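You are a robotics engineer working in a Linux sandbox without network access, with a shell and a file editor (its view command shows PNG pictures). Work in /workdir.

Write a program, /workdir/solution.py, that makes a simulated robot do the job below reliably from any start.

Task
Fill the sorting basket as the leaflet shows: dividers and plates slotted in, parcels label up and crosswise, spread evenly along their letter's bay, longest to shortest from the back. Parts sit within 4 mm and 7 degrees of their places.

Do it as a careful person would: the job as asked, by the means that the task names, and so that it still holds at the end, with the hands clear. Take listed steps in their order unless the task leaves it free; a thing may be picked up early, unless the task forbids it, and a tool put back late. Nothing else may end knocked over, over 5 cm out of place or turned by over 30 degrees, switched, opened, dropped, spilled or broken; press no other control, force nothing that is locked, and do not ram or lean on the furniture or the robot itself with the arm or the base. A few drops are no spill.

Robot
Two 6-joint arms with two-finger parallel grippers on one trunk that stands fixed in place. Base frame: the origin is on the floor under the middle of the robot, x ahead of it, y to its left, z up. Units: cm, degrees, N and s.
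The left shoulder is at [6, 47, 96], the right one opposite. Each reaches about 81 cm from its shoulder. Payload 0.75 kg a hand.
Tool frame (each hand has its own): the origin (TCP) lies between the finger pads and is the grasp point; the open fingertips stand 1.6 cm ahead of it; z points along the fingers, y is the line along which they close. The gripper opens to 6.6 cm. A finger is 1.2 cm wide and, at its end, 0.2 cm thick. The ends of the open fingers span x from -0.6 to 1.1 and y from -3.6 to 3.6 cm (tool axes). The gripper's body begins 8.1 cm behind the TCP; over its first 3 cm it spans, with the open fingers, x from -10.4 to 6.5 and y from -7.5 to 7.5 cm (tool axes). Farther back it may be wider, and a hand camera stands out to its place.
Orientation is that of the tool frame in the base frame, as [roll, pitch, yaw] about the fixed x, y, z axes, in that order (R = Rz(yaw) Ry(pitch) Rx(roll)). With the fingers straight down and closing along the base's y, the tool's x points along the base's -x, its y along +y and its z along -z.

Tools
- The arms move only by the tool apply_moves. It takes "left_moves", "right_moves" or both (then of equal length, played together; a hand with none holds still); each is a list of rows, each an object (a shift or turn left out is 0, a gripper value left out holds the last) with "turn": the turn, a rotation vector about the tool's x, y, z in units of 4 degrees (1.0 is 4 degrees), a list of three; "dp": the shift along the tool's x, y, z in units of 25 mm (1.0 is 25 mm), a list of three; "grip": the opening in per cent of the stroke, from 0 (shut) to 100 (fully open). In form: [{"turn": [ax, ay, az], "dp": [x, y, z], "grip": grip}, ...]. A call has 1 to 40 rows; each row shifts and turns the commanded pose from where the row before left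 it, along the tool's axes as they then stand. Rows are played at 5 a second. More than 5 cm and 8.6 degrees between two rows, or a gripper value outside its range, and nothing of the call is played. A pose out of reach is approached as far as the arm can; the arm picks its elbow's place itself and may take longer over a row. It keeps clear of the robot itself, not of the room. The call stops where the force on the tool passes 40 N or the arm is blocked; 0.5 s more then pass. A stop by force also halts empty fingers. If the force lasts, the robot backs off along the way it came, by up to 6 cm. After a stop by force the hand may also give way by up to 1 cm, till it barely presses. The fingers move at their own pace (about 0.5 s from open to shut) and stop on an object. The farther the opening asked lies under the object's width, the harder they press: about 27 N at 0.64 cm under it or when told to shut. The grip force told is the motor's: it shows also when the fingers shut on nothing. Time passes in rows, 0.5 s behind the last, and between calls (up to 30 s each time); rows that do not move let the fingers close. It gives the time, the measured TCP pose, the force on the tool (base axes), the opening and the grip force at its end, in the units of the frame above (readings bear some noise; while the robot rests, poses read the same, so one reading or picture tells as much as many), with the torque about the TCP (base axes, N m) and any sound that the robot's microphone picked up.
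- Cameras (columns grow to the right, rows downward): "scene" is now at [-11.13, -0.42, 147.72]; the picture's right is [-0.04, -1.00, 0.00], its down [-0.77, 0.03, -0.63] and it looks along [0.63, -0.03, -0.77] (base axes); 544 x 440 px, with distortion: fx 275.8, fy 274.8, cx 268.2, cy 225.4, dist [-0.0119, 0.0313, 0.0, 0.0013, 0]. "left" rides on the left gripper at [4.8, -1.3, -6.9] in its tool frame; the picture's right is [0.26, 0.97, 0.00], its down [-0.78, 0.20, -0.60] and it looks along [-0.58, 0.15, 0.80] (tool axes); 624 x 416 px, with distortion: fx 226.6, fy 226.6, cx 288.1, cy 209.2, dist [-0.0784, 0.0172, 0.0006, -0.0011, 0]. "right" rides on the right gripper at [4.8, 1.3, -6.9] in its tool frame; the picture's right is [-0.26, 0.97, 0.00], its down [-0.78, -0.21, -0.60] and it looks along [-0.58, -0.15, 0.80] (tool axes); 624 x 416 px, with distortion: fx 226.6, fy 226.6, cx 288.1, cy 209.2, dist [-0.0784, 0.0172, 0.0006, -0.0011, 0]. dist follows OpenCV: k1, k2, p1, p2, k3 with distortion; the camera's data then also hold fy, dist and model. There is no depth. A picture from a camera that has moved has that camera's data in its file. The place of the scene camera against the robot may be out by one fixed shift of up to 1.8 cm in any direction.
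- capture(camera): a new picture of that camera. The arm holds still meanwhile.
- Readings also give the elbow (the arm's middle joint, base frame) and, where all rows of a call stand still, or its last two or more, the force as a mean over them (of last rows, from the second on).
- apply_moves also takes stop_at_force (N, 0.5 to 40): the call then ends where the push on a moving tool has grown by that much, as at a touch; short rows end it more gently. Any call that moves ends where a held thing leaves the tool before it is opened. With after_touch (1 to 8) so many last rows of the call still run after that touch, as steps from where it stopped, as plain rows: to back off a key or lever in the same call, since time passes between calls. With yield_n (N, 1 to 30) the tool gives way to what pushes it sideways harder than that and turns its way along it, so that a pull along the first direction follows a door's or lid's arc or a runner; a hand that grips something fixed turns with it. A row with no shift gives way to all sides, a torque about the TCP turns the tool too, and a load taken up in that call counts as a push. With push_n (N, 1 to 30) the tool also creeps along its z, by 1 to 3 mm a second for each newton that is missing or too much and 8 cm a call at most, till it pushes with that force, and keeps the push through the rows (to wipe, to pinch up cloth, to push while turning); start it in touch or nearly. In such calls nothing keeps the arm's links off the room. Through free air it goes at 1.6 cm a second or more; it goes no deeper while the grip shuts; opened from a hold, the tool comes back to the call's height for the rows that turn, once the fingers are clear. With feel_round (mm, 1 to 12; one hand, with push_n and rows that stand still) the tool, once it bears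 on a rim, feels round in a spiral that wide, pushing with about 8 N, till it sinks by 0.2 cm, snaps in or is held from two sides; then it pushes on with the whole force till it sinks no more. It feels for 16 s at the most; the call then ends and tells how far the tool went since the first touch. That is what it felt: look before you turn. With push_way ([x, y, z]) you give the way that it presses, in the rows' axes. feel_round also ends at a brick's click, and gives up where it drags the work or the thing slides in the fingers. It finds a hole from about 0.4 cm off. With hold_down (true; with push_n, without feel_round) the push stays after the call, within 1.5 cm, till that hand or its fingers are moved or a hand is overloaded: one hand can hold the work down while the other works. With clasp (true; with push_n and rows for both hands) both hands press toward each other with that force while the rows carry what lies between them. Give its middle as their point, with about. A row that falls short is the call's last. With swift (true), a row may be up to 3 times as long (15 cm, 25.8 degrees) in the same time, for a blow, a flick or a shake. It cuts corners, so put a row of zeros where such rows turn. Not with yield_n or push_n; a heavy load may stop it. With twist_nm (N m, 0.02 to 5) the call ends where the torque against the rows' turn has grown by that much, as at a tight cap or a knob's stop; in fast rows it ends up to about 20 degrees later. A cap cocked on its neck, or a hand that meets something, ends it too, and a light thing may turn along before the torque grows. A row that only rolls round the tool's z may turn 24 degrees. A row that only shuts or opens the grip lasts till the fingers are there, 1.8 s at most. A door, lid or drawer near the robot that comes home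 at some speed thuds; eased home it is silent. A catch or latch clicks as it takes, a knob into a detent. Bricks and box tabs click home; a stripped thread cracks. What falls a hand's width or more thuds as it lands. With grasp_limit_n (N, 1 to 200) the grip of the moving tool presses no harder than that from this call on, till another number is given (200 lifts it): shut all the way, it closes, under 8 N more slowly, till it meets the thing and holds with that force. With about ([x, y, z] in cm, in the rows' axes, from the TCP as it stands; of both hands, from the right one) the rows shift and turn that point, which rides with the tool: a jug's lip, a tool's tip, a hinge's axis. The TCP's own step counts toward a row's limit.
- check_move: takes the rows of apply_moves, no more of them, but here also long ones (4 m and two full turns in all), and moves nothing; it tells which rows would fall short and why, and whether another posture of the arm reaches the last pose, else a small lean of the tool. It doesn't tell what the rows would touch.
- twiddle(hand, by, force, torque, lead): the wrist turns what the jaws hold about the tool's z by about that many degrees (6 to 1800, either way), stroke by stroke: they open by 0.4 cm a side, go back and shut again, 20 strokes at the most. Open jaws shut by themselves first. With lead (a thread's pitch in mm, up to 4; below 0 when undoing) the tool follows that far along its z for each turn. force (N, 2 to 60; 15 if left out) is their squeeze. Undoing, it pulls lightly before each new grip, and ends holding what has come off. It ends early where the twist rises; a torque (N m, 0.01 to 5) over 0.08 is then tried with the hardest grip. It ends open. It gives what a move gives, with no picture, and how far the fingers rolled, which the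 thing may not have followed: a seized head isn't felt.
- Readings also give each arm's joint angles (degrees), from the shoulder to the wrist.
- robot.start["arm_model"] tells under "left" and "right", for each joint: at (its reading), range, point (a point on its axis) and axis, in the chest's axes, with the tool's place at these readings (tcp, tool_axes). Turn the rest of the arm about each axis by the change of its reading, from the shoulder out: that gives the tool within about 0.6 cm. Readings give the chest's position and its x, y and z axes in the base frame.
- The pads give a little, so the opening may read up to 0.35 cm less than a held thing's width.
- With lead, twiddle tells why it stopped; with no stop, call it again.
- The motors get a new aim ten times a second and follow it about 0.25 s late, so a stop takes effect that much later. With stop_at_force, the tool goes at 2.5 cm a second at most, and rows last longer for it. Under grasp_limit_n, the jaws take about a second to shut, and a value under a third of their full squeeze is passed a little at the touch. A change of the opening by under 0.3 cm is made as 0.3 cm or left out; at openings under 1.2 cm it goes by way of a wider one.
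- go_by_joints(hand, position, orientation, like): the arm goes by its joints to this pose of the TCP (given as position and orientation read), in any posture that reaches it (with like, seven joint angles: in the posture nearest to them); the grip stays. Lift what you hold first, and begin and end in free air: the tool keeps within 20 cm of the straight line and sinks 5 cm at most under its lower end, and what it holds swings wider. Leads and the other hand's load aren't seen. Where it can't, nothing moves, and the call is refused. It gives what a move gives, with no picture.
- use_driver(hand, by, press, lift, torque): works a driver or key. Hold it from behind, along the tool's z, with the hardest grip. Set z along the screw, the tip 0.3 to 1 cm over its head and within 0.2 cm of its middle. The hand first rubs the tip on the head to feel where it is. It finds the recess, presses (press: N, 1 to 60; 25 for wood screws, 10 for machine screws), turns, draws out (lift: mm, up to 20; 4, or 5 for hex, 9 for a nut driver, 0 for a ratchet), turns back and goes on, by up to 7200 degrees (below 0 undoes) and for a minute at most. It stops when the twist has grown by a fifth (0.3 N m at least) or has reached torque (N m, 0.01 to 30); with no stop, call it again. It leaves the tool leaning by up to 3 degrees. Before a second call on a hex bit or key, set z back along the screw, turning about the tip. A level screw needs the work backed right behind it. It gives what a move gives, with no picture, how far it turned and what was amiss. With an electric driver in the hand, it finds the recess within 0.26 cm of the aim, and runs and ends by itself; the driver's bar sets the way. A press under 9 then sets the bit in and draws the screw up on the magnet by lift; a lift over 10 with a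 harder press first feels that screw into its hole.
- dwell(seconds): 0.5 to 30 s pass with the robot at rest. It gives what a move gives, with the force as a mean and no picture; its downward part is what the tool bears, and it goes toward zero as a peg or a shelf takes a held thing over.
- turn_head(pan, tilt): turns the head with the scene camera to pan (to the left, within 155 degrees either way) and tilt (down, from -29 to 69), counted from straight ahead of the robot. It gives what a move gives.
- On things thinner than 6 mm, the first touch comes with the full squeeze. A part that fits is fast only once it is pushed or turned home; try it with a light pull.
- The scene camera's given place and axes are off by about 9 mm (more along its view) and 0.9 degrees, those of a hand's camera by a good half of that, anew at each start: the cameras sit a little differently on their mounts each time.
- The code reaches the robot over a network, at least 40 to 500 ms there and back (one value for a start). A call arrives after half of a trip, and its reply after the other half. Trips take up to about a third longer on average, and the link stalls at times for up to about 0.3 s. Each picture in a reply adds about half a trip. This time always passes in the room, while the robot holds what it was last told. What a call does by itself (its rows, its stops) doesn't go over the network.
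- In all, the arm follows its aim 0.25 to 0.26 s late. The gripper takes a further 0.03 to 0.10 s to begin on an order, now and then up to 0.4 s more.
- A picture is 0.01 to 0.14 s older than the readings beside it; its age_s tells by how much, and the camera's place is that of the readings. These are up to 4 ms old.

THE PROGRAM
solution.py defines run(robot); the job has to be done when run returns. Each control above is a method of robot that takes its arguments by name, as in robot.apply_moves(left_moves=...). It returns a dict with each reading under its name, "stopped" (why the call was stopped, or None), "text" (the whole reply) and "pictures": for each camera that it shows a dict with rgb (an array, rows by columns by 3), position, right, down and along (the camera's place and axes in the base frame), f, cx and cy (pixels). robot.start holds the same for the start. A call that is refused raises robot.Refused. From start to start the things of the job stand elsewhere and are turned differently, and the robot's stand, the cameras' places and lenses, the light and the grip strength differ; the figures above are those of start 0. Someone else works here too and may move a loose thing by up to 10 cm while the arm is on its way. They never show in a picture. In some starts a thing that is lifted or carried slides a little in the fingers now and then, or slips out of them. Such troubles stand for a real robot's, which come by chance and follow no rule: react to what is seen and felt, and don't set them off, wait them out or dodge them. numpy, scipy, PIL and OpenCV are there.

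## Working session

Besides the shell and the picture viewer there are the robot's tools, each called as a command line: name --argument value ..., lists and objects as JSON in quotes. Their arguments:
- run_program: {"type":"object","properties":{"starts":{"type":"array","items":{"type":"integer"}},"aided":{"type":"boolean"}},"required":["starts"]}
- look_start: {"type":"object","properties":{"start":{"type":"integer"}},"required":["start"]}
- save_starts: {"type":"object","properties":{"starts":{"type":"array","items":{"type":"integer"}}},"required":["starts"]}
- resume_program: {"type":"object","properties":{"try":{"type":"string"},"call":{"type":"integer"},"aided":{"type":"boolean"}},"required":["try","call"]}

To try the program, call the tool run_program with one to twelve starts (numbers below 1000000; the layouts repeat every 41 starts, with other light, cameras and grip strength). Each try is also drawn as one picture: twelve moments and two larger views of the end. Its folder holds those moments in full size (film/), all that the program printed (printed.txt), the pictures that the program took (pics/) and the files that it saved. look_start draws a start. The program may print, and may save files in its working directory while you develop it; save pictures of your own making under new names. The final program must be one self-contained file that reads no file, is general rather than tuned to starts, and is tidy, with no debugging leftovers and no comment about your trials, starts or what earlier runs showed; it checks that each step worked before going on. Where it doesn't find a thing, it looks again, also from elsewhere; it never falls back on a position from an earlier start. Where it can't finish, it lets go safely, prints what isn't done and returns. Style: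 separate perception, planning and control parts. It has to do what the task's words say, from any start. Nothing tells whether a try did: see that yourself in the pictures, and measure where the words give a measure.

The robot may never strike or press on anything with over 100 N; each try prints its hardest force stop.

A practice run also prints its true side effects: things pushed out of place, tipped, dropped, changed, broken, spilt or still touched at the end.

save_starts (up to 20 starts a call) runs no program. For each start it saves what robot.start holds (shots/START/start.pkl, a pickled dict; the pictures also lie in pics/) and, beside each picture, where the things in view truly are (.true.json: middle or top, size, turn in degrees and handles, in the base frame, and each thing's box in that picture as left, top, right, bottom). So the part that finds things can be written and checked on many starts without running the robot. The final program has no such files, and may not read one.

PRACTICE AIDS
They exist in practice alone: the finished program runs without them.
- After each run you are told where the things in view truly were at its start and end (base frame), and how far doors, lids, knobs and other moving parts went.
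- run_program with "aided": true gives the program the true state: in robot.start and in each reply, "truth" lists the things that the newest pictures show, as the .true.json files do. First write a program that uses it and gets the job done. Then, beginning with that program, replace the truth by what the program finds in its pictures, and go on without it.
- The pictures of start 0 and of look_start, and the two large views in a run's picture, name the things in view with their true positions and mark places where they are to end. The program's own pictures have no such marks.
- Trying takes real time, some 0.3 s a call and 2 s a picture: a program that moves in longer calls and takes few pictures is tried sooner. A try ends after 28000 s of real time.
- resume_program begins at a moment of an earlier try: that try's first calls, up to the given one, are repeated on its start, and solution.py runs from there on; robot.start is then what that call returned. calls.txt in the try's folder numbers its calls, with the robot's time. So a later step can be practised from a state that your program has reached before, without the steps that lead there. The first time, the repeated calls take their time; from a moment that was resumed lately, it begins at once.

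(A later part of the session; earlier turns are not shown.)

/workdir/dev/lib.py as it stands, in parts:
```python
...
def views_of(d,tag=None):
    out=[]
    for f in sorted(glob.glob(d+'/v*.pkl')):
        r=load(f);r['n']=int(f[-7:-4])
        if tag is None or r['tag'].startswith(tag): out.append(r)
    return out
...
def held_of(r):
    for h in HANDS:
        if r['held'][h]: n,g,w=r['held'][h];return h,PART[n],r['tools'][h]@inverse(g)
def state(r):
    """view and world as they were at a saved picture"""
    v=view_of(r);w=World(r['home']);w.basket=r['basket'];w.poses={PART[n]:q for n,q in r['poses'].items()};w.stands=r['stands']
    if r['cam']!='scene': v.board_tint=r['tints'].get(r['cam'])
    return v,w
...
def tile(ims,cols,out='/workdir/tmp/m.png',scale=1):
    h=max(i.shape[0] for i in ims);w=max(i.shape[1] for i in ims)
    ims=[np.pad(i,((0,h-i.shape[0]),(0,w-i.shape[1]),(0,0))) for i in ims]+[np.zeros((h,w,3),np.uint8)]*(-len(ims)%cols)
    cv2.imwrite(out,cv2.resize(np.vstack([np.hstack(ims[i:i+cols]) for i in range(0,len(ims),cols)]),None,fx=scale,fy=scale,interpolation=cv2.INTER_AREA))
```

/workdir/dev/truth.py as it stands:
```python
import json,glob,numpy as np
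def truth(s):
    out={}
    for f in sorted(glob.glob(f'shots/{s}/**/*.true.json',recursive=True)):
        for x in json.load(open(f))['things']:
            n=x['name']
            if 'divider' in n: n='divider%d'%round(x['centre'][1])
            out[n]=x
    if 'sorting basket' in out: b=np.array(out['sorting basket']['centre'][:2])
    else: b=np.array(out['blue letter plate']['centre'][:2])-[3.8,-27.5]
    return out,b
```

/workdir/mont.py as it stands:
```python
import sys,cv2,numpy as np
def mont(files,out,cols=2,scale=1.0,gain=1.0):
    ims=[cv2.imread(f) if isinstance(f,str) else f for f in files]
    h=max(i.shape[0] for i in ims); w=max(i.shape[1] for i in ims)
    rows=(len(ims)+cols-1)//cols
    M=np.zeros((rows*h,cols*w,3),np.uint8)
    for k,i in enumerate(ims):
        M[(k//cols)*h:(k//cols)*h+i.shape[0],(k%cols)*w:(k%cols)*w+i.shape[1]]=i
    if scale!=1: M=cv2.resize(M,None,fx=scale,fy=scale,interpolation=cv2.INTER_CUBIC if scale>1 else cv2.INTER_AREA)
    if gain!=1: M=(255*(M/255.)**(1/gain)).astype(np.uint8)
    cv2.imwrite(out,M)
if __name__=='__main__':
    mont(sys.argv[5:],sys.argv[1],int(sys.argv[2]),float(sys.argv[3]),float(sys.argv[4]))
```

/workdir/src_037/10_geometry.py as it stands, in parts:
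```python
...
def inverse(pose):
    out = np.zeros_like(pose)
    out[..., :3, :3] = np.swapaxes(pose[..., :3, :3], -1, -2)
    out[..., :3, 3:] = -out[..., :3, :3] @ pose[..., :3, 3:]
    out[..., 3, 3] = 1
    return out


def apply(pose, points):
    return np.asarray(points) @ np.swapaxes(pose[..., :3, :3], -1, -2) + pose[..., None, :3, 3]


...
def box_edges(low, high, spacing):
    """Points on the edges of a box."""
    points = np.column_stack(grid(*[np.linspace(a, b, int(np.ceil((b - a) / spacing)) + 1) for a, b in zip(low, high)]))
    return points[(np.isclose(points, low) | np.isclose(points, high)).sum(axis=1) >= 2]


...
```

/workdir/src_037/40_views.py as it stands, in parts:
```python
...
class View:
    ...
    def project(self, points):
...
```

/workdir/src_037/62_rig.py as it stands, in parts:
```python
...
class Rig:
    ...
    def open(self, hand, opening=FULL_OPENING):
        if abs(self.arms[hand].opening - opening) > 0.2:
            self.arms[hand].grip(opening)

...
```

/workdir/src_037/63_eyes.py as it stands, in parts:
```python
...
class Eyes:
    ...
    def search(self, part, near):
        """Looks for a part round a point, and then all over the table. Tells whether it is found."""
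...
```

```bash
cd /workdir && cat src/60_arm.py && sed -n 1,60p runs/038_start5/log.txt | cut -c1-220
```

```text
# ======================================================================================================================
# Control: one arm
# ======================================================================================================================

class Slack:
    """Learns how far each joint rests from its command: it sags under weight and trails by its friction."""

    # For each joint: a constant part, a part for each kg cm of weight, the trail, and the trail for each kg cm.
    TYPICAL = np.array([(0, 0, 0.12, 0), (0, 0.0095, 0.1, 0.006), (0, 0.009, 0.4, 0), (0, 0.04, 0.2, 0),
                        (0, 0.03, 0.2, 0), (0, 0, 0.2, 0)])
    SPREAD = np.array([(0.05, 0, 0.1, 0), (0.2, 0.002, 0.2, 0.002), (0.2, 0.004, 0.2, 0.002), (0.1, 0.02, 0.1, 0.01),
                       (0.15, 0.02, 0.1, 0.01), (0.05, 0, 0.1, 0)])
    SCATTER = np.array([0.13, 0.2, 0.3, 0.2, 0.22, 0.22])

    def __init__(self, hand):
        self.hand = hand
        self.weights, self.doubt = self.TYPICAL.copy(), None
        self.distrust()

    def distrust(self):
        """Makes it as quick to learn as at first."""
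        self.doubt = np.array([np.diag(row ** 2) for row in self.SPREAD])

    def _terms(self, joints, direction):
        moment = gravity_moments(self.hand, joints)
        return np.stack([np.ones_like(moment), moment, -direction + 0 * moment, -direction * abs(moment)], axis=-1)

    def predict(self, joints, direction=0.0):
        """Reading minus command, for joints that move in these directions; 0 stands for a joint that stays."""
        return (self._terms(joints, direction) * self.weights).sum(axis=-1)

    def learn(self, joints, direction, seen):
        scatter = self.SCATTER.copy()
        scatter[1:3] *= max(72 / (joints[2] - 11), 1.0)  # shoulder and elbow land less surely in a stretched arm
        for joint, terms in enumerate(self._terms(joints, direction)):
            if direction[joint]:
                self.doubt[joint, 0, 0] += 0.02 ** 2
                spread = self.doubt[joint] @ terms
                gain = spread / (terms @ spread + scatter[joint] ** 2)
                self.weights[joint] += gain * np.clip(seen[joint] - terms @ self.weights[joint], -0.8, 0.8)
                self.doubt[joint] -= np.outer(gain, spread)


def play(robot, commands, **options):
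    """Plays joint commands as rows, given for one arm or for both."""
    rows = {arm.hand + "_moves": arm.rows(mine) for arm, mine in commands.items()}
    count = max(map(len, rows.values()))
    rows = {name: mine + [{"dp": [0, 0, 0]}] * (count - len(mine)) for name, mine in rows.items()}
    for first in range(0, count, 40):
        reply = robot.apply_moves(**{name: mine[first:first + 40] for name, mine in rows.items()}, **options)
        for arm, mine in commands.items():
            arm.read(reply)
            arm.command = arm.at_ease if reply["stopped"] else mine[-1]
        if reply["stopped"]:
            raise Trouble(f"a move was stopped: {reply['stopped']}")


class Arm:
    """Moves one arm to true tool poses, making up for its errors, sag and friction."""

    def __init__(self, robot, hand, calibration):
        self.robot, self.hand, self.calibration = robot, hand, calibration
        self.slack = Slack(hand)
        self.reading = self.opening = self.force = None
        self.read(robot.start)
        self.command = self.at_ease

    def read(self, reply):
        self.reading = solve_joints(self.hand, read_tool(reply, self.hand), np.inf)
        self.opening, self.force = reply[self.hand + "_width"], np.array(reply[self.hand + "_wrist_force"])

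    @property
    def at_ease(self):
        """The command under which the arm stays where it is and presses on nothing."""
        return self.reading - self.slack.predict(self.reading)

    @property
    def model(self):
        return self.calibration.models[self.hand]

    @property
    def joints(self):
        return self.model.joints(self.reading)

    @property
    def tool(self):
        return self.model.tool(self.reading)

    def rows(self, commands):
        poses = tool_pose(self.hand, np.vstack([self.command, commands]))
        stops = [poses[0], *np.concatenate([blend(a, b, 4.9, 8.5) for a, b in zip(poses, poses[1:])])]
        steps = [to_vector(inverse(a) @ b) for a, b in zip(stops, stops[1:])]
        return [{"dp": (step[:3] / 2.5).tolist(), "turn": (step[3:] / 4).tolist()} for step in steps]

    def commands_under_load(self, motions):
        """Commands that take the tool along with these motions of the room, keeping the lead that a load needs."""
        path = solve_joints(self.hand, motions @ self.tool)
        if np.isnan(path).any():
            raise Trouble(f"the {self.hand} arm cannot reach there")
        return self.command + self.model.reading(path) - self.reading

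    def relax(self):
        play(self.robot, {self: [self.at_ease]})

    def follow(self, path, speed=4.0, free=True, **options):
        """Runs along a path of true joint angles at up to this many cm a row. In free air it learns its slack."""
        start = self.reading
        path = np.vstack([start, self.model.reading(np.atleast_2d(path))])
        reach = np.r_[0, np.cumsum(np.linalg.norm(np.diff(path, axis=0) * JOINT_LEVER, axis=1) + 1e-9)]
        easing = [speed / 2] if reach[-1] > speed else []
        steps = easing + [speed] * int(np.ceil(max(reach[-1] / speed - 1, 0))) + easing + [speed / 4]
        stations = np.cumsum(steps) / sum(steps) * reach[-1]
        aims = np.column_stack([np.interp(stations, reach, column) for column in path.T])
        direction, reached, directions = np.zeros(6), start, []
        for aim in aims:
            moves = (abs(aim - reached) > 0.1) | ((aim - reached) * direction > 0)
            direction, reached = np.where(moves, np.sign(aim - reached), direction), np.where(moves, aim, reached)
            directions.append(direction)
        play(self.robot, {self: aims - self.slack.predict(aims, np.array(directions))}, **options)
        if free:
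            lag = 1.3 if np.linalg.norm(self.force) > 10 else 3.0
            if not alike(*tool_pose(self.hand, np.array([self.reading, aims[-1]])), lag, 7):
                self.relax()
                raise Trouble(f"something is in the way of the {self.hand} arm")
            last_stretch = aims[-1] - np.vstack([start, aims])[-4:][0]
            self.slack.learn(self.reading, direction * (last_stretch * direction > 0.7), self.reading - self.command)

    def through(self, poses, speed=2.0, **options):
        """Moves the tool through those of the poses that it can reach."""
        path = solve_joints(self.hand, np.asarray(poses))
        path = path[~np.isnan(path).any(axis=1)]
        if not len(path):
            raise Trouble(f"the {self.hand} arm cannot reach there")
        self.follow(path, speed, **options)

    def line(self, goal, speed=2.0, **options):
        self.through(blend(self.tool, goal), speed, **options)

    def sinks(self, poses, lag):
        """Takes the tool slowly down through poses. Tells whether it ends less than the lag over the last of them."""
        self.through([*blend(self.tool, poses[0]), *poses[1:]], 0.75, free=False)
        return (self.tool - poses[-1])[2, 3] < lag

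    def draw_up(self, height):
        """Raises the tool in short steps. At a jam it gives way sideways and pulls harder. Tells whether it got up."""
        start, jams = self.tool, 0
        while (risen := (self.tool - start)[2, 3]) < height and jams < 3:
            self.line(shift(z=risen + 1.3 + 0.6 * jams) @ start, 0.9, free=False)
            if (self.tool - start)[2, 3] < risen + 0.4:
                start, jams = shift(*0.03 * self.force[:2].clip(-12, 12)) @ start, jams + 1
                self.relax()
        return jams < 3

    def settle(self, goal, tolerance, point=(0, 0, 0), tries=8, free=True):
        """Corrects the pose until a point of the tool is within the tolerances (x, y, z and the turns about them).

        Every command lands with some scatter, so only the joints that are worth it are moved.
        """
        def error(reading):
            tool = self.model.tool(reading)
            place = apply(goal, [point])[0] - apply(tool, [point])[0]
            return np.r_[place, to_vector(goal @ inverse(tool))[3:]] / tolerance

        choices = [np.array(choice, bool) for choice in itertools.product((0, 1), repeat=6)][1:]
        for _ in range(tries):
            wrong = error(self.reading)
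            if max(np.hypot(*wrong[:2]), *abs(wrong[2:])) < 1:
                return
            effect = np.column_stack([(wrong - error(self.reading + 0.1 * axis)) / 0.1 for axis in np.eye(6)])
            scatter = ((effect * Slack.SCATTER) ** 2).sum(axis=0)
            steps = np.zeros((len(choices), 6))
            for step, choice in zip(steps, choices):
                part = effect[:, choice]
                step[choice] = np.linalg.solve(part.T @ part + 0.1 * np.eye(choice.sum()), part.T @ wrong)
            step = steps[np.argmin(((steps @ effect.T - wrong) ** 2).sum(axis=1) + 0.5 * (steps != 0) @ scatter)]
            before, direction = self.reading, np.sign(step)
            play(self.robot, {self: [before + step - self.slack.predict(before, direction)]})
            if free:
                self.slack.learn(self.reading, direction, self.reading - self.command)

    def grip(self, opening, limit=200.0):
        """Opens or shuts the fingers, pressing with no more than the limit. If a stop halts them, they start again."""
        row = {"grip": float(np.clip(100 * opening / FULL_OPENING, 0, 100))}
        for _ in range(3):
            reply = self.robot.apply_moves(**{self.hand + "_moves": [row]}, grasp_limit_n=limit)
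            self.read(reply)
            if not reply["stopped"]:
                return
            self.command = self.at_ease


home [51.14 -3.81] -0.08048042681975678 t=86 real 52 call 33 v14
survey t=130 real 207 call 58 v26 missing [] leaflet 17.0
slide to [-11.14   0.83] t=130 real 207 call 58 v26
    basket [-0.05 -0.01  0.05] [-0.05 -0.01] 0.05
    basket [ 0.06 -0.03 -0.09] [ 0.01 -0.04] -0.04
    both [ 0.04 -0.07 -0.12] at [-7.16  0.65 -0.86] lead [[-1.3, 0.2, -0.7], [-0.6, -0.0, 0.0]] [1.4, 1.38]
    both [ 0.04  0.03 -0.05] at [-9.94  0.85 -0.16] lead [[-1.2, 0.2, -0.6], [-0.6, -0.1, 0.1]] [1.4, 1.4]
    both [-0.02 -0.02  0.05] at [-10.92   0.72  -0.34] lead [[-1.2, 0.2, -0.6], [-0.4, -0.2, 0.0]] [1.4, 1.4]
  RELOCATE t=194 real 253 call 86 v34
 pick left axis y pad [0. 0. 0.] lean 0 tip 0 at [52.69 36.41 77.8 ]
  v42 confirm moved 0.10 0 truth-est [ 0.12 -0.13  0.01] yaw 1 tilt 0 (est tilt 0)
 LAY DOWN t=256 real 291 call 113 v43
  EXC Traceback (most recent call last):
  File "solution.py", line 3099, in wrapped
    try: action(*a)
         ~~~~~~^^^^
  File "solution.py", line 3032, in g
    r=f(self,*a,**k)
  File "solution.py", line 2752, in lay_down
    best = np.argmax(rooms - joint_cost(solve_joints(hand, tools[:, None])))
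                             ~~~~~~~~~~^^^^^^^^^^^^^^^^^^^^^^^^^^^^^^^^^^^^
  File "solution.py", line 1628, in joint_cost
    smooth = np.nan_to_num(abs(np.diff(joints, axis=-2)).max(axis=(-1, -2))) < 60
                           ~~~~~~~~~~~~~~~~~~~~~~~~~~~~~~~~~^^^^^^^^^^^^^^^
    return umr_maximum(a, axis, None, out, keepdims, initial, where)
ValueError: zero-size array to reduction operation maximum which has no identity

  TROUBLE t=256 real 292 call 113 v43 NoneType: None

  RELOCATE t=257 real 292 call 114 v43
    basket unseen [-10.95   0.77] -0.31
  SEARCH thick parcel [52.68 36.51 77.79] t=274 real 307 call 120 v46
  SEARCHED False False t=730 real 727 call 306 v136
left divider t=730 real 727 call 306 v136
 put left axis y pad [0.09 0.   0.04] lean 0 tip 19 at [48.98  8.05 78.2 ]
  v136 grip moved 1.09 1 truth-est [-0.1  -0.03 -0.03] yaw 0 tilt 19 (est tilt 19)
 put left axis y pad [-0.4   0.01  1.01] lean 0 tip 13 at [48.94  8.02 78.2 ]
  v137 grip moved 0.01 0 truth-est [-0.04 -0.03 -0.09] yaw -1 tilt 13 (est tilt 13)
  v138 grip moved 0.04 0 truth-est [-0.06 -0.12 -0.06] yaw -0 tilt 13 (est tilt 13)
  v139 RESULT thick parcel +0 [0.01 0.12 0.   0.77] truth-est [ 0.   -0.02 -0.  ] yaw 1 tilt 0 (est tilt 0)
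 pick right axis y pad [0.  0.  1.9] lean 20 tip 0 at [ 49.98 -39.69  79.7 ]
  v140 confirm moved 0.19 0 truth-est [-0.09  0.07 -0.  ] yaw 0 tilt 0 (est tilt 0)
 put right axis y pad [0.01 0.   1.92] lean 20 tip 0 at [40.21  2.48 80.1 ]
  v141 grip unseen truth-est [-0.07 -0.09 -0.63] yaw -0 tilt 1 (est tilt 1)
  tilt 0
  v142 grip unseen truth-est [-0.08 -0.07 -0.61] yaw -1 tilt 1 (est tilt 1)
    sinks 1 False [0.47 0.57 1.49] F [2.  4.7 7.5] w 0.3
  peck failed [ 0.43  0.56  2.53  1.13 -0.35 -0.11]
  v143 grip unseen truth-est [-0.07 -0.   -0.5 ] yaw -1 tilt 2 (est tilt 3)
    sinks 1 False [0.14 0.66 0.6 ] F [ 1.4  5.1 -0.5] w 0.3
  peck failed [ 0.46  0.61  2.5   0.95 -0.44 -0.06]
  v144 grip unseen truth-est [-0.07 -0.09 -0.55] yaw 0 tilt 2 (est tilt 2)
    sinks 1 False [0.21 0.5  0.57] F [ 0.6  1.5 -1.6] w 0.3
  peck failed [ 0.14  0.5   1.41  0.85 -0.07  0.05]
  v145 grip unseen truth-est [-0.07 -0.03 -0.57] yaw -0 tilt 2 (est tilt 2)
    basket [-0.06 -0.29  0.15] [-11.02   0.54] -0.07
    sinks 1 False [0.25 0.67 0.52] F [ 2.2  5.  -0.2] w 0.3
  peck failed [ 0.19  0.73  1.76  0.96 -0.07  0.04]
  v146 grip unseen truth-est [-0.07 -0.09 -0.59] yaw -0 tilt 3 (est tilt 3)
```

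```bash
cd /workdir && cat dev/aid.py | head -60; cat > tmp/hd.py <<'E'
from lib import *
R=[]
for d in ('038_start5','037_start73','032_start64','037_start71'):
    R+=[(d,r) for r in views_of('/workdir/runs/'+d,'grip') if 'divider' in r['tag']][:2]
ims=[]
for d,r in R[:6]:
    v,w=state(r);h,p,q=held_of(r);print(d,r['n'],h,p.name)
    im=(255*(v.rgb[...,::-1]/255.)**(1/1.3)).astype(np.uint8).copy()
    pts=apply(q,box_edges(-p.size/2,p.size/2,.3));pts=pts[apply(inverse(v.pose),pts)[:,2]>1]
    for x in v.project(pts): cv2.circle(im,tuple(np.round(x).astype(int)),1,(0,255,255),-1)
    ims.append(im)
tile(ims,3)
E
cd dev && python3 ../tmp/hd.py 2>&1 || (cd /workdir && PYTHONPATH=dev python3 tmp/hd.py)
```

```text
# ---- dev: truth helpers
BY_NAME={p.name:p for p in PARTS};BY_NAME.update({'blue letter plate':PLATES[0],'green letter plate':PLATES[2],'yellow letter plate':PLATES[1]})
def true_pose(t):
    if 'divider' in t['name']: return flat_pose(*t['centre'],wrap(t['yaw']+90,180))
    return flat_pose(*t['centre'],t['yaw'])@turn('x',180 if t.get('tilt',0)>135 else 0)
def true_world(things,b=None):
    things=list(things)
    for t in things:
        if t['name']=='sorting basket': b=t['centre'][:2]
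    w=World(flat_pose(*b,BASKET_FLOOR,0))
    D=sorted([t for t in things if 'divider' in t['name']],key=lambda t:-t['centre'][1])
    for p,t in list(zip(DIVIDERS,D))+[(BY_NAME[t['name']],t) for t in things if t['name'] in BY_NAME]:
        w.poses[p]=true_pose(t)
        if p.kind!='parcel': w.stands+=stands_of(p,w.poses[p])
    return w
def gauge(home,b): return home@inverse(flat_pose(b[0],b[1],BASKET_FLOOR,0))
def guarded(f):
    def run(robot):
        try: f(robot)
        except Exception: LOG(traceback.format_exc()[-1500:])
    return run
def seed_world(S,w):
    T=S.truth;b=T['sorting basket']['centre'][:2];S.G=gauge(w.home,b);tw=true_world(T.values(),b)
    w.poses={p:S.G@q for p,q in tw.poses.items()};w.stands=[(S.G@q,h) for q,h in tw.stands]
def truth_for(S,part,near):
    c=[t for t in S.truth.values() if (BY_NAME.get(t['name']) is part) or (part.kind=='divider' and 'divider' in t['name'])]
    if not c: return None
    return min(c,key=lambda t:np.linalg.norm(apply(S.G,[t['centre']])[0]-near[:3,3]))
def truth_error(S,part,pose,fresh=True):
    t=truth_for(S,part,pose)
    if t is None or (fresh and not any(t is x for x in S.last.get('truth',[]))): return 'unseen'
    p=S.G@true_pose(t)
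    return 'truth-est %s yaw %.0f tilt %s (est tilt %.0f)'%((p-pose)[:3,3],wrap(yaw_of(p)-yaw_of(pose)),t.get('tilt'),np.degrees(np.arccos(np.clip(pose[2,2],-1,1))))
class TrueEyes:
    def __init__(s,rig,S): s.rig,s.S=rig,S
    def floor(s,v):
        w=s.rig.world;f=sight_floor(v,w.basket,1.5)
        if f is None: return 'no floor'
        B=v.pose@inverse(f.camera);mid=shift(*f.middle);e=to_vector(inverse(w.basket@mid)@B@mid)
        if f.holes>80 and abs(e[:2]).max()<.4: w.move_basket(w.basket@mid@flat_pose(e[0],e[1],0,e[5])@inverse(mid))
        return 'floor %d lead %.0f %s'%(f.holes,f.lead,e)
    def confirm(s,part,hand):
        s.S.tag='confirm '+part.name;v=s.rig.picture(hand);w=s.rig.world
        p=s.S.G@true_pose(truth_for(s.S,part,w.poses[part]))
        if abs(wrap(yaw_of(p)-yaw_of(w.poses[part])))>150: p=p@turn('z',180)
        w.poses[part]=p;return p
    def check_grip(s,hand):
        h=s.rig.held[hand];s.S.tag='grip '+h.part.name;v=s.rig.picture(hand)
        LOG('  v%d grip'%(s.S.n-1),truth_error(s.S,h.part,v.tool@inverse(h.grip)),s.floor(v))
    def check_offer(s,giver):
        h=s.rig.held[giver];s.S.tag='offer '+h.part.name;v=s.rig.picture(other(giver))
        LOG('  v%d offer'%(s.S.n-1),truth_error(s.S,h.part,s.rig.arms[giver].tool@inverse(h.grip)))
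    def result(s,part,hand):
        s.S.tag='result '+part.name;s.rig.open(hand);v=s.rig.picture(hand);f=s.floor(v);w=s.rig.world
        LOG('  v%d RESULT'%(s.S.n-1),truth_error(s.S,part,w.poses[part]),f)
def describe(st):
    if isinstance(st,Handover): return 'handover to %s at %s'%(st.hand,st.pose[:3,3])
    G=st.pose@st.grip
    return '%s axis %s pad %s lean %.0f tip %.0f at %s'%(st.hand,'xyz'[np.argmax(abs(st.grip[:3,1]))],apply(st.grip,[PAD])[0],np.degrees(np.arccos(np.clip(-G[2,2],-1,1))),difference(G,st.tool)[1],st.pose[:3,3])
Traceback (most recent call last):
  File "/workdir/dev/../tmp/hd.py", line 1, in <module>
    from lib import *
ModuleNotFoundError: No module named 'lib'Traceback (most recent call last):
  File "/workdir/tmp/hd.py", line 1, in <module>
    from lib import *
  File "/workdir/dev/lib.py", line 3, in <module>
    exec(compile(''.join(open(f).read() for f in sorted(glob.glob('/workdir/src/*.py'))),'/workdir/tmp/all.py','exec'))
    ~~~~^^^^^^^^^^^^^^^^^^^^^^^^^^^^^^^^^^^^^^^^^^^^^^^^^^^^^^^^^^^^^^^^^^^^^^^^^^^^^^^^^^^^^^^^^^^^^^^^^^^^^^^^^^^^^^^
  File "/workdir/tmp/all.py", line 13, in <module>
    import cv2
ModuleNotFoundError: No module named 'cv2'
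```

```bash
cd /workdir && PYTHONPATH=dev:$PYTHONPATH python3 tmp/hd.py
```

```text
038_start5 141 right left divider
038_start5 142 right left divider
037_start73 45 right left divider
037_start73 46 right left divider
032_start64 43 right left divider
032_start64 44 right left divider
```

View /workdir/tmp/m.png

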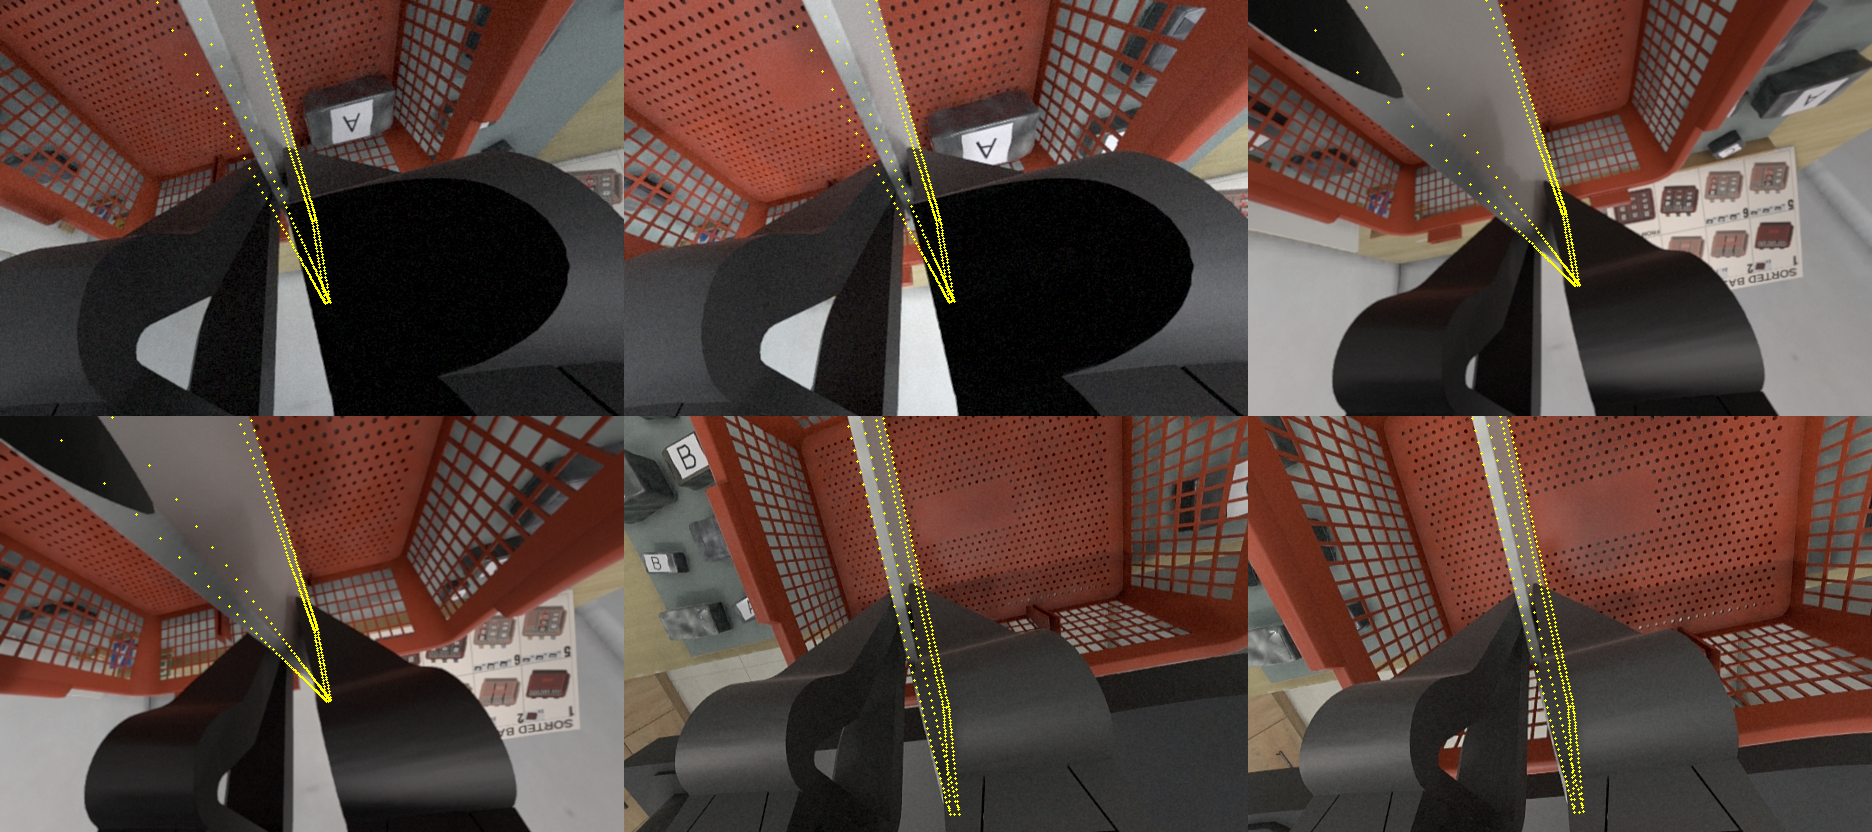

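```bash
cd /workdir && cat src/35_world.py && cat > tmp/st.py <<'E'
import glob,re,numpy as np
np.set_printoptions(precision=2,suppress=True,linewidth=200)
A=[];B=[]
for f in sorted(glob.glob('runs/0*_start*/log.txt')):
    cur=None;last=None
    for l in open(f):
        m=re.match(r'(\w+ (?:divider|parcel)|plate \w) t=',l)
        if m: cur=m.group(1)
        if l.startswith('review'): cur=None
        if cur and 'divider' in cur:
            m=re.match(r'  seated \[(.*?)\]',l)
            if m:
                v=np.array(m.group(1).split(),float);e=v[1]-np.radians(v[3])*(-2)+np.array([1,-1])*12*np.radians(v[5]);A.append(abs(e).max())
                if A[-1]>.33: print(f[5:-8],cur,v,e)
            m=re.search(r'RESULT \w+ divider \+\d \[(.*?)\] (.*)',l)
            if m:
                v=np.array(m.group(1).split(),float);e=v[1]+np.array([1,-1])*12*np.radians(v[3]);B.append(abs(e).max())
                if B[-1]>.25 or abs(v[0])>.25: print('    RES',f[5:-8],cur,v,e,m.group(2))
print(len(A),np.percentile(A,[50,90,97]),len(B),np.percentile(B,[50,90,97]))
E
python3 tmp/st.py
```

```text
class World:
    """What is known of the room: where the basket stands and where each part lies."""

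    def __init__(self, basket):
        self.home = self.basket = basket
        self.poses = {}  # of the parts that are at rest
        self.last_seen = {}  # the points at which parts went missing
        self.stands = []  # each as a pose and half its size
        self.leaflet_side = LEAFLET_SIDE

    @property
    def board(self):
        return self.home @ shift(-BASKET_ON_BOARD, 0, BOARD_TOP - BASKET_FLOOR)

    def target(self, part):
        return self.basket @ part.place

    def in_basket(self, pose):
        return (abs((inverse(self.basket) @ pose)[:2, 3]) < RIM_HALF).all()

    def move_basket(self, basket):
        """The basket has moved with all that is in it."""
        for part, pose in self.poses.items():
            if self.in_basket(pose):
                self.poses[part] = basket @ inverse(self.basket) @ pose
        self.basket = basket

    def forget(self, part):
        self.last_seen[part] = self.poses.pop(part)[:3, 3]

    def settle(self, part, pose):
        """Enters a measured pose. A slot holds a divider or a plate more exactly than pictures can tell."""
        slots = [self.target(each) for each in PARTS if each.kind == part.kind != "parcel"]
        self.poses[part] = next((slot for slot in slots if alike(turned_like(pose, slot), slot, 0.45, 5.0)), pose)

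    def add_stands(self):
        self.stands = [stand for part, pose in self.poses.items() if is_upright(part, pose)
                       for stand in stands_of(part, pose)]

    def sort_dividers(self):
        """The dividers are alike, so the one that lies farther to the left is taken for the left one."""
        poses = [self.poses.pop(part) for part in DIVIDERS if part in self.poses]
        self.poses.update(zip(DIVIDERS, sorted(poses, key=lambda pose: -pose[1, 3])))

    def with_basket(self, basket):
        """The world as it would be with the basket at another place."""
        world = copy.copy(self)
        world.poses = dict(self.poses)
        world.move_basket(basket)
        return world

    @staticmethod
    def _local(frame, places):
        return np.moveaxis((places[..., :2] - frame[:2, 3]) @ frame[:2, :2], -1, 0)

    def ground(self, places):
        """The height of the table, the board or the basket's floor at these places."""
        height = np.full(places.shape[:-1], TABLE_TOP)
        for frame, half in ((self.board, BOARD_HALF), (self.basket, FLOOR_HALF)):
            x, y = self._local(frame, places)
            height = np.where((abs(x) < half[0]) & (abs(y) < half[1]), frame[2, 3], height)
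        return height

    def on_table(self, places):
        x, y = self._local(self.board, places)
        return (x > TABLE_FRONT) & (abs(y) < TABLE_SIDE) & ((x < LEAFLET_FOOT) | (y < self.leaflet_side))

    def fixtures(self, places):
        """The height of the basket's sides, the leaflet, the robot's own stand and the room's wall, and 0 elsewhere."""
        side = np.nan_to_num(basket_height(*self._local(self.basket, places)))
        x, y = self._local(self.board, places)
        leaflet = np.minimum(TABLE_TOP + (x - LEAFLET_FOOT) * LEAFLET_SLOPE, LEAFLET_TOP)
        shoulder = np.hypot(places[..., 0] - SHOULDER["left"][0], abs(places[..., 1]) - SHOULDER["left"][1])
        return np.max([(side > 0) * (BASKET_FLOOR + side), (x > LEAFLET_FOOT) * (y > self.leaflet_side) * leaflet,
                       (places[..., 0] < PLATFORM_FRONT) * PLATFORM_TOP, (shoulder < 11) * 104.0,
                       (y < RIGHT_WALL) * 250.0], axis=0)

    def is_free(self, point, without=()):
        return all(box_distance(apply(inverse(pose), [point]), -part.size / 2, part.size / 2) > 0.5
                   for part, pose in self.poses.items() if part not in without)

    def is_vacant(self, slot):
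        return all(difference(slot, taken)[0] > 2 for taken in self.poses.values())

    def in_place(self, part, length, angle):
        return part in self.poses and alike(self.poses[part], self.target(part), length, angle)

    def boxes(self, without=None):
        """The board's lip and the parts at rest, each as a pose and half its size."""
        lip = (self.board @ shift(BOARD_HALF[0] - LIP_HALF[0], 0, LIP_HALF[2]), LIP_HALF)
        return [lip] + [(pose, part.size / 2) for part, pose in self.poses.items() if part is not without]


class Relief:
    """The room as a map of heights."""

    CELL, CORNER, CELLS = 0.25, np.array([5.0, -84.0]), np.array([360, 624])

    def __init__(self, world, without=None, more_boxes=(), sink_ground=0.0):
        places = self.CORNER + self.CELL * (np.moveaxis(np.indices(self.CELLS), 0, -1) + 0.5)
        self.heights = np.maximum(world.ground(places) - sink_ground, world.fixtures(places)).astype(np.float32)
        for pose, half in [*world.boxes(without), *more_boxes]:
            corners = apply(pose, box_corners(half))
            cells = (corners[:, 1::-1] - self.CORNER[::-1]) / self.CELL - 0.5
            top = cv2.fillConvexPoly(np.zeros_like(self.heights), cv2.convexHull(np.round(8 * cells).astype(np.int32)),
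                                     float(corners[:, 2].max()), shift=3)
            self.heights = np.maximum(self.heights, top)

    def at(self, points):
        cells = np.clip(((points[..., :2] - self.CORNER) / self.CELL).astype(int), 0, self.CELLS - 1)
        return self.heights[cells[..., 0], cells[..., 1]]


    RES 019_start10 left divider [  0.   -11.14   0.     0.  ] [-11.14 -11.14] truth-est [ 0.26 -0.06 -0.  ] yaw -0 tilt 0 (est tilt 0)
023_start4 right divider [-0.23  0.25 -0.14  0.07  0.23  0.78] [0.42 0.09]
    RES 029_start86 left divider [  11.5   -39.72   -0.39 -179.96] [-77.41  -2.03] truth-est [-0.04 -5.11 -0.01] yaw 180 tilt 0 (est tilt 0)
    RES 029_start86 left divider [  11.51  -39.74   -0.39 -179.86] [-77.41  -2.07] truth-est [-0.04 -5.09 -0.01] yaw 180 tilt 0 (est tilt 0)
    RES 029_start86 left divider [  11.51  -39.19   -0.39 -179.86] [-76.86  -1.52] truth-est [-0.04 -5.64 -0.01] yaw 180 tilt 0 (est tilt 0)
038_start5 left divider [ 0.22  1.11  0.84  1.9  -0.94  0.23] [1.22 1.13]
038_start5 left divider [ 0.51  0.27  0.14 -0.1  -0.08  0.38] [0.35 0.19]
    RES 038_start5 left divider [-3.14  1.07 -0.    0.56] [1.19 0.95] truth-est [3.34 0.09 0.  ] yaw -0 tilt 0 (est tilt 0)
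142 [0.06 0.16 0.2 ] 142 [0.   0.   0.91]
```

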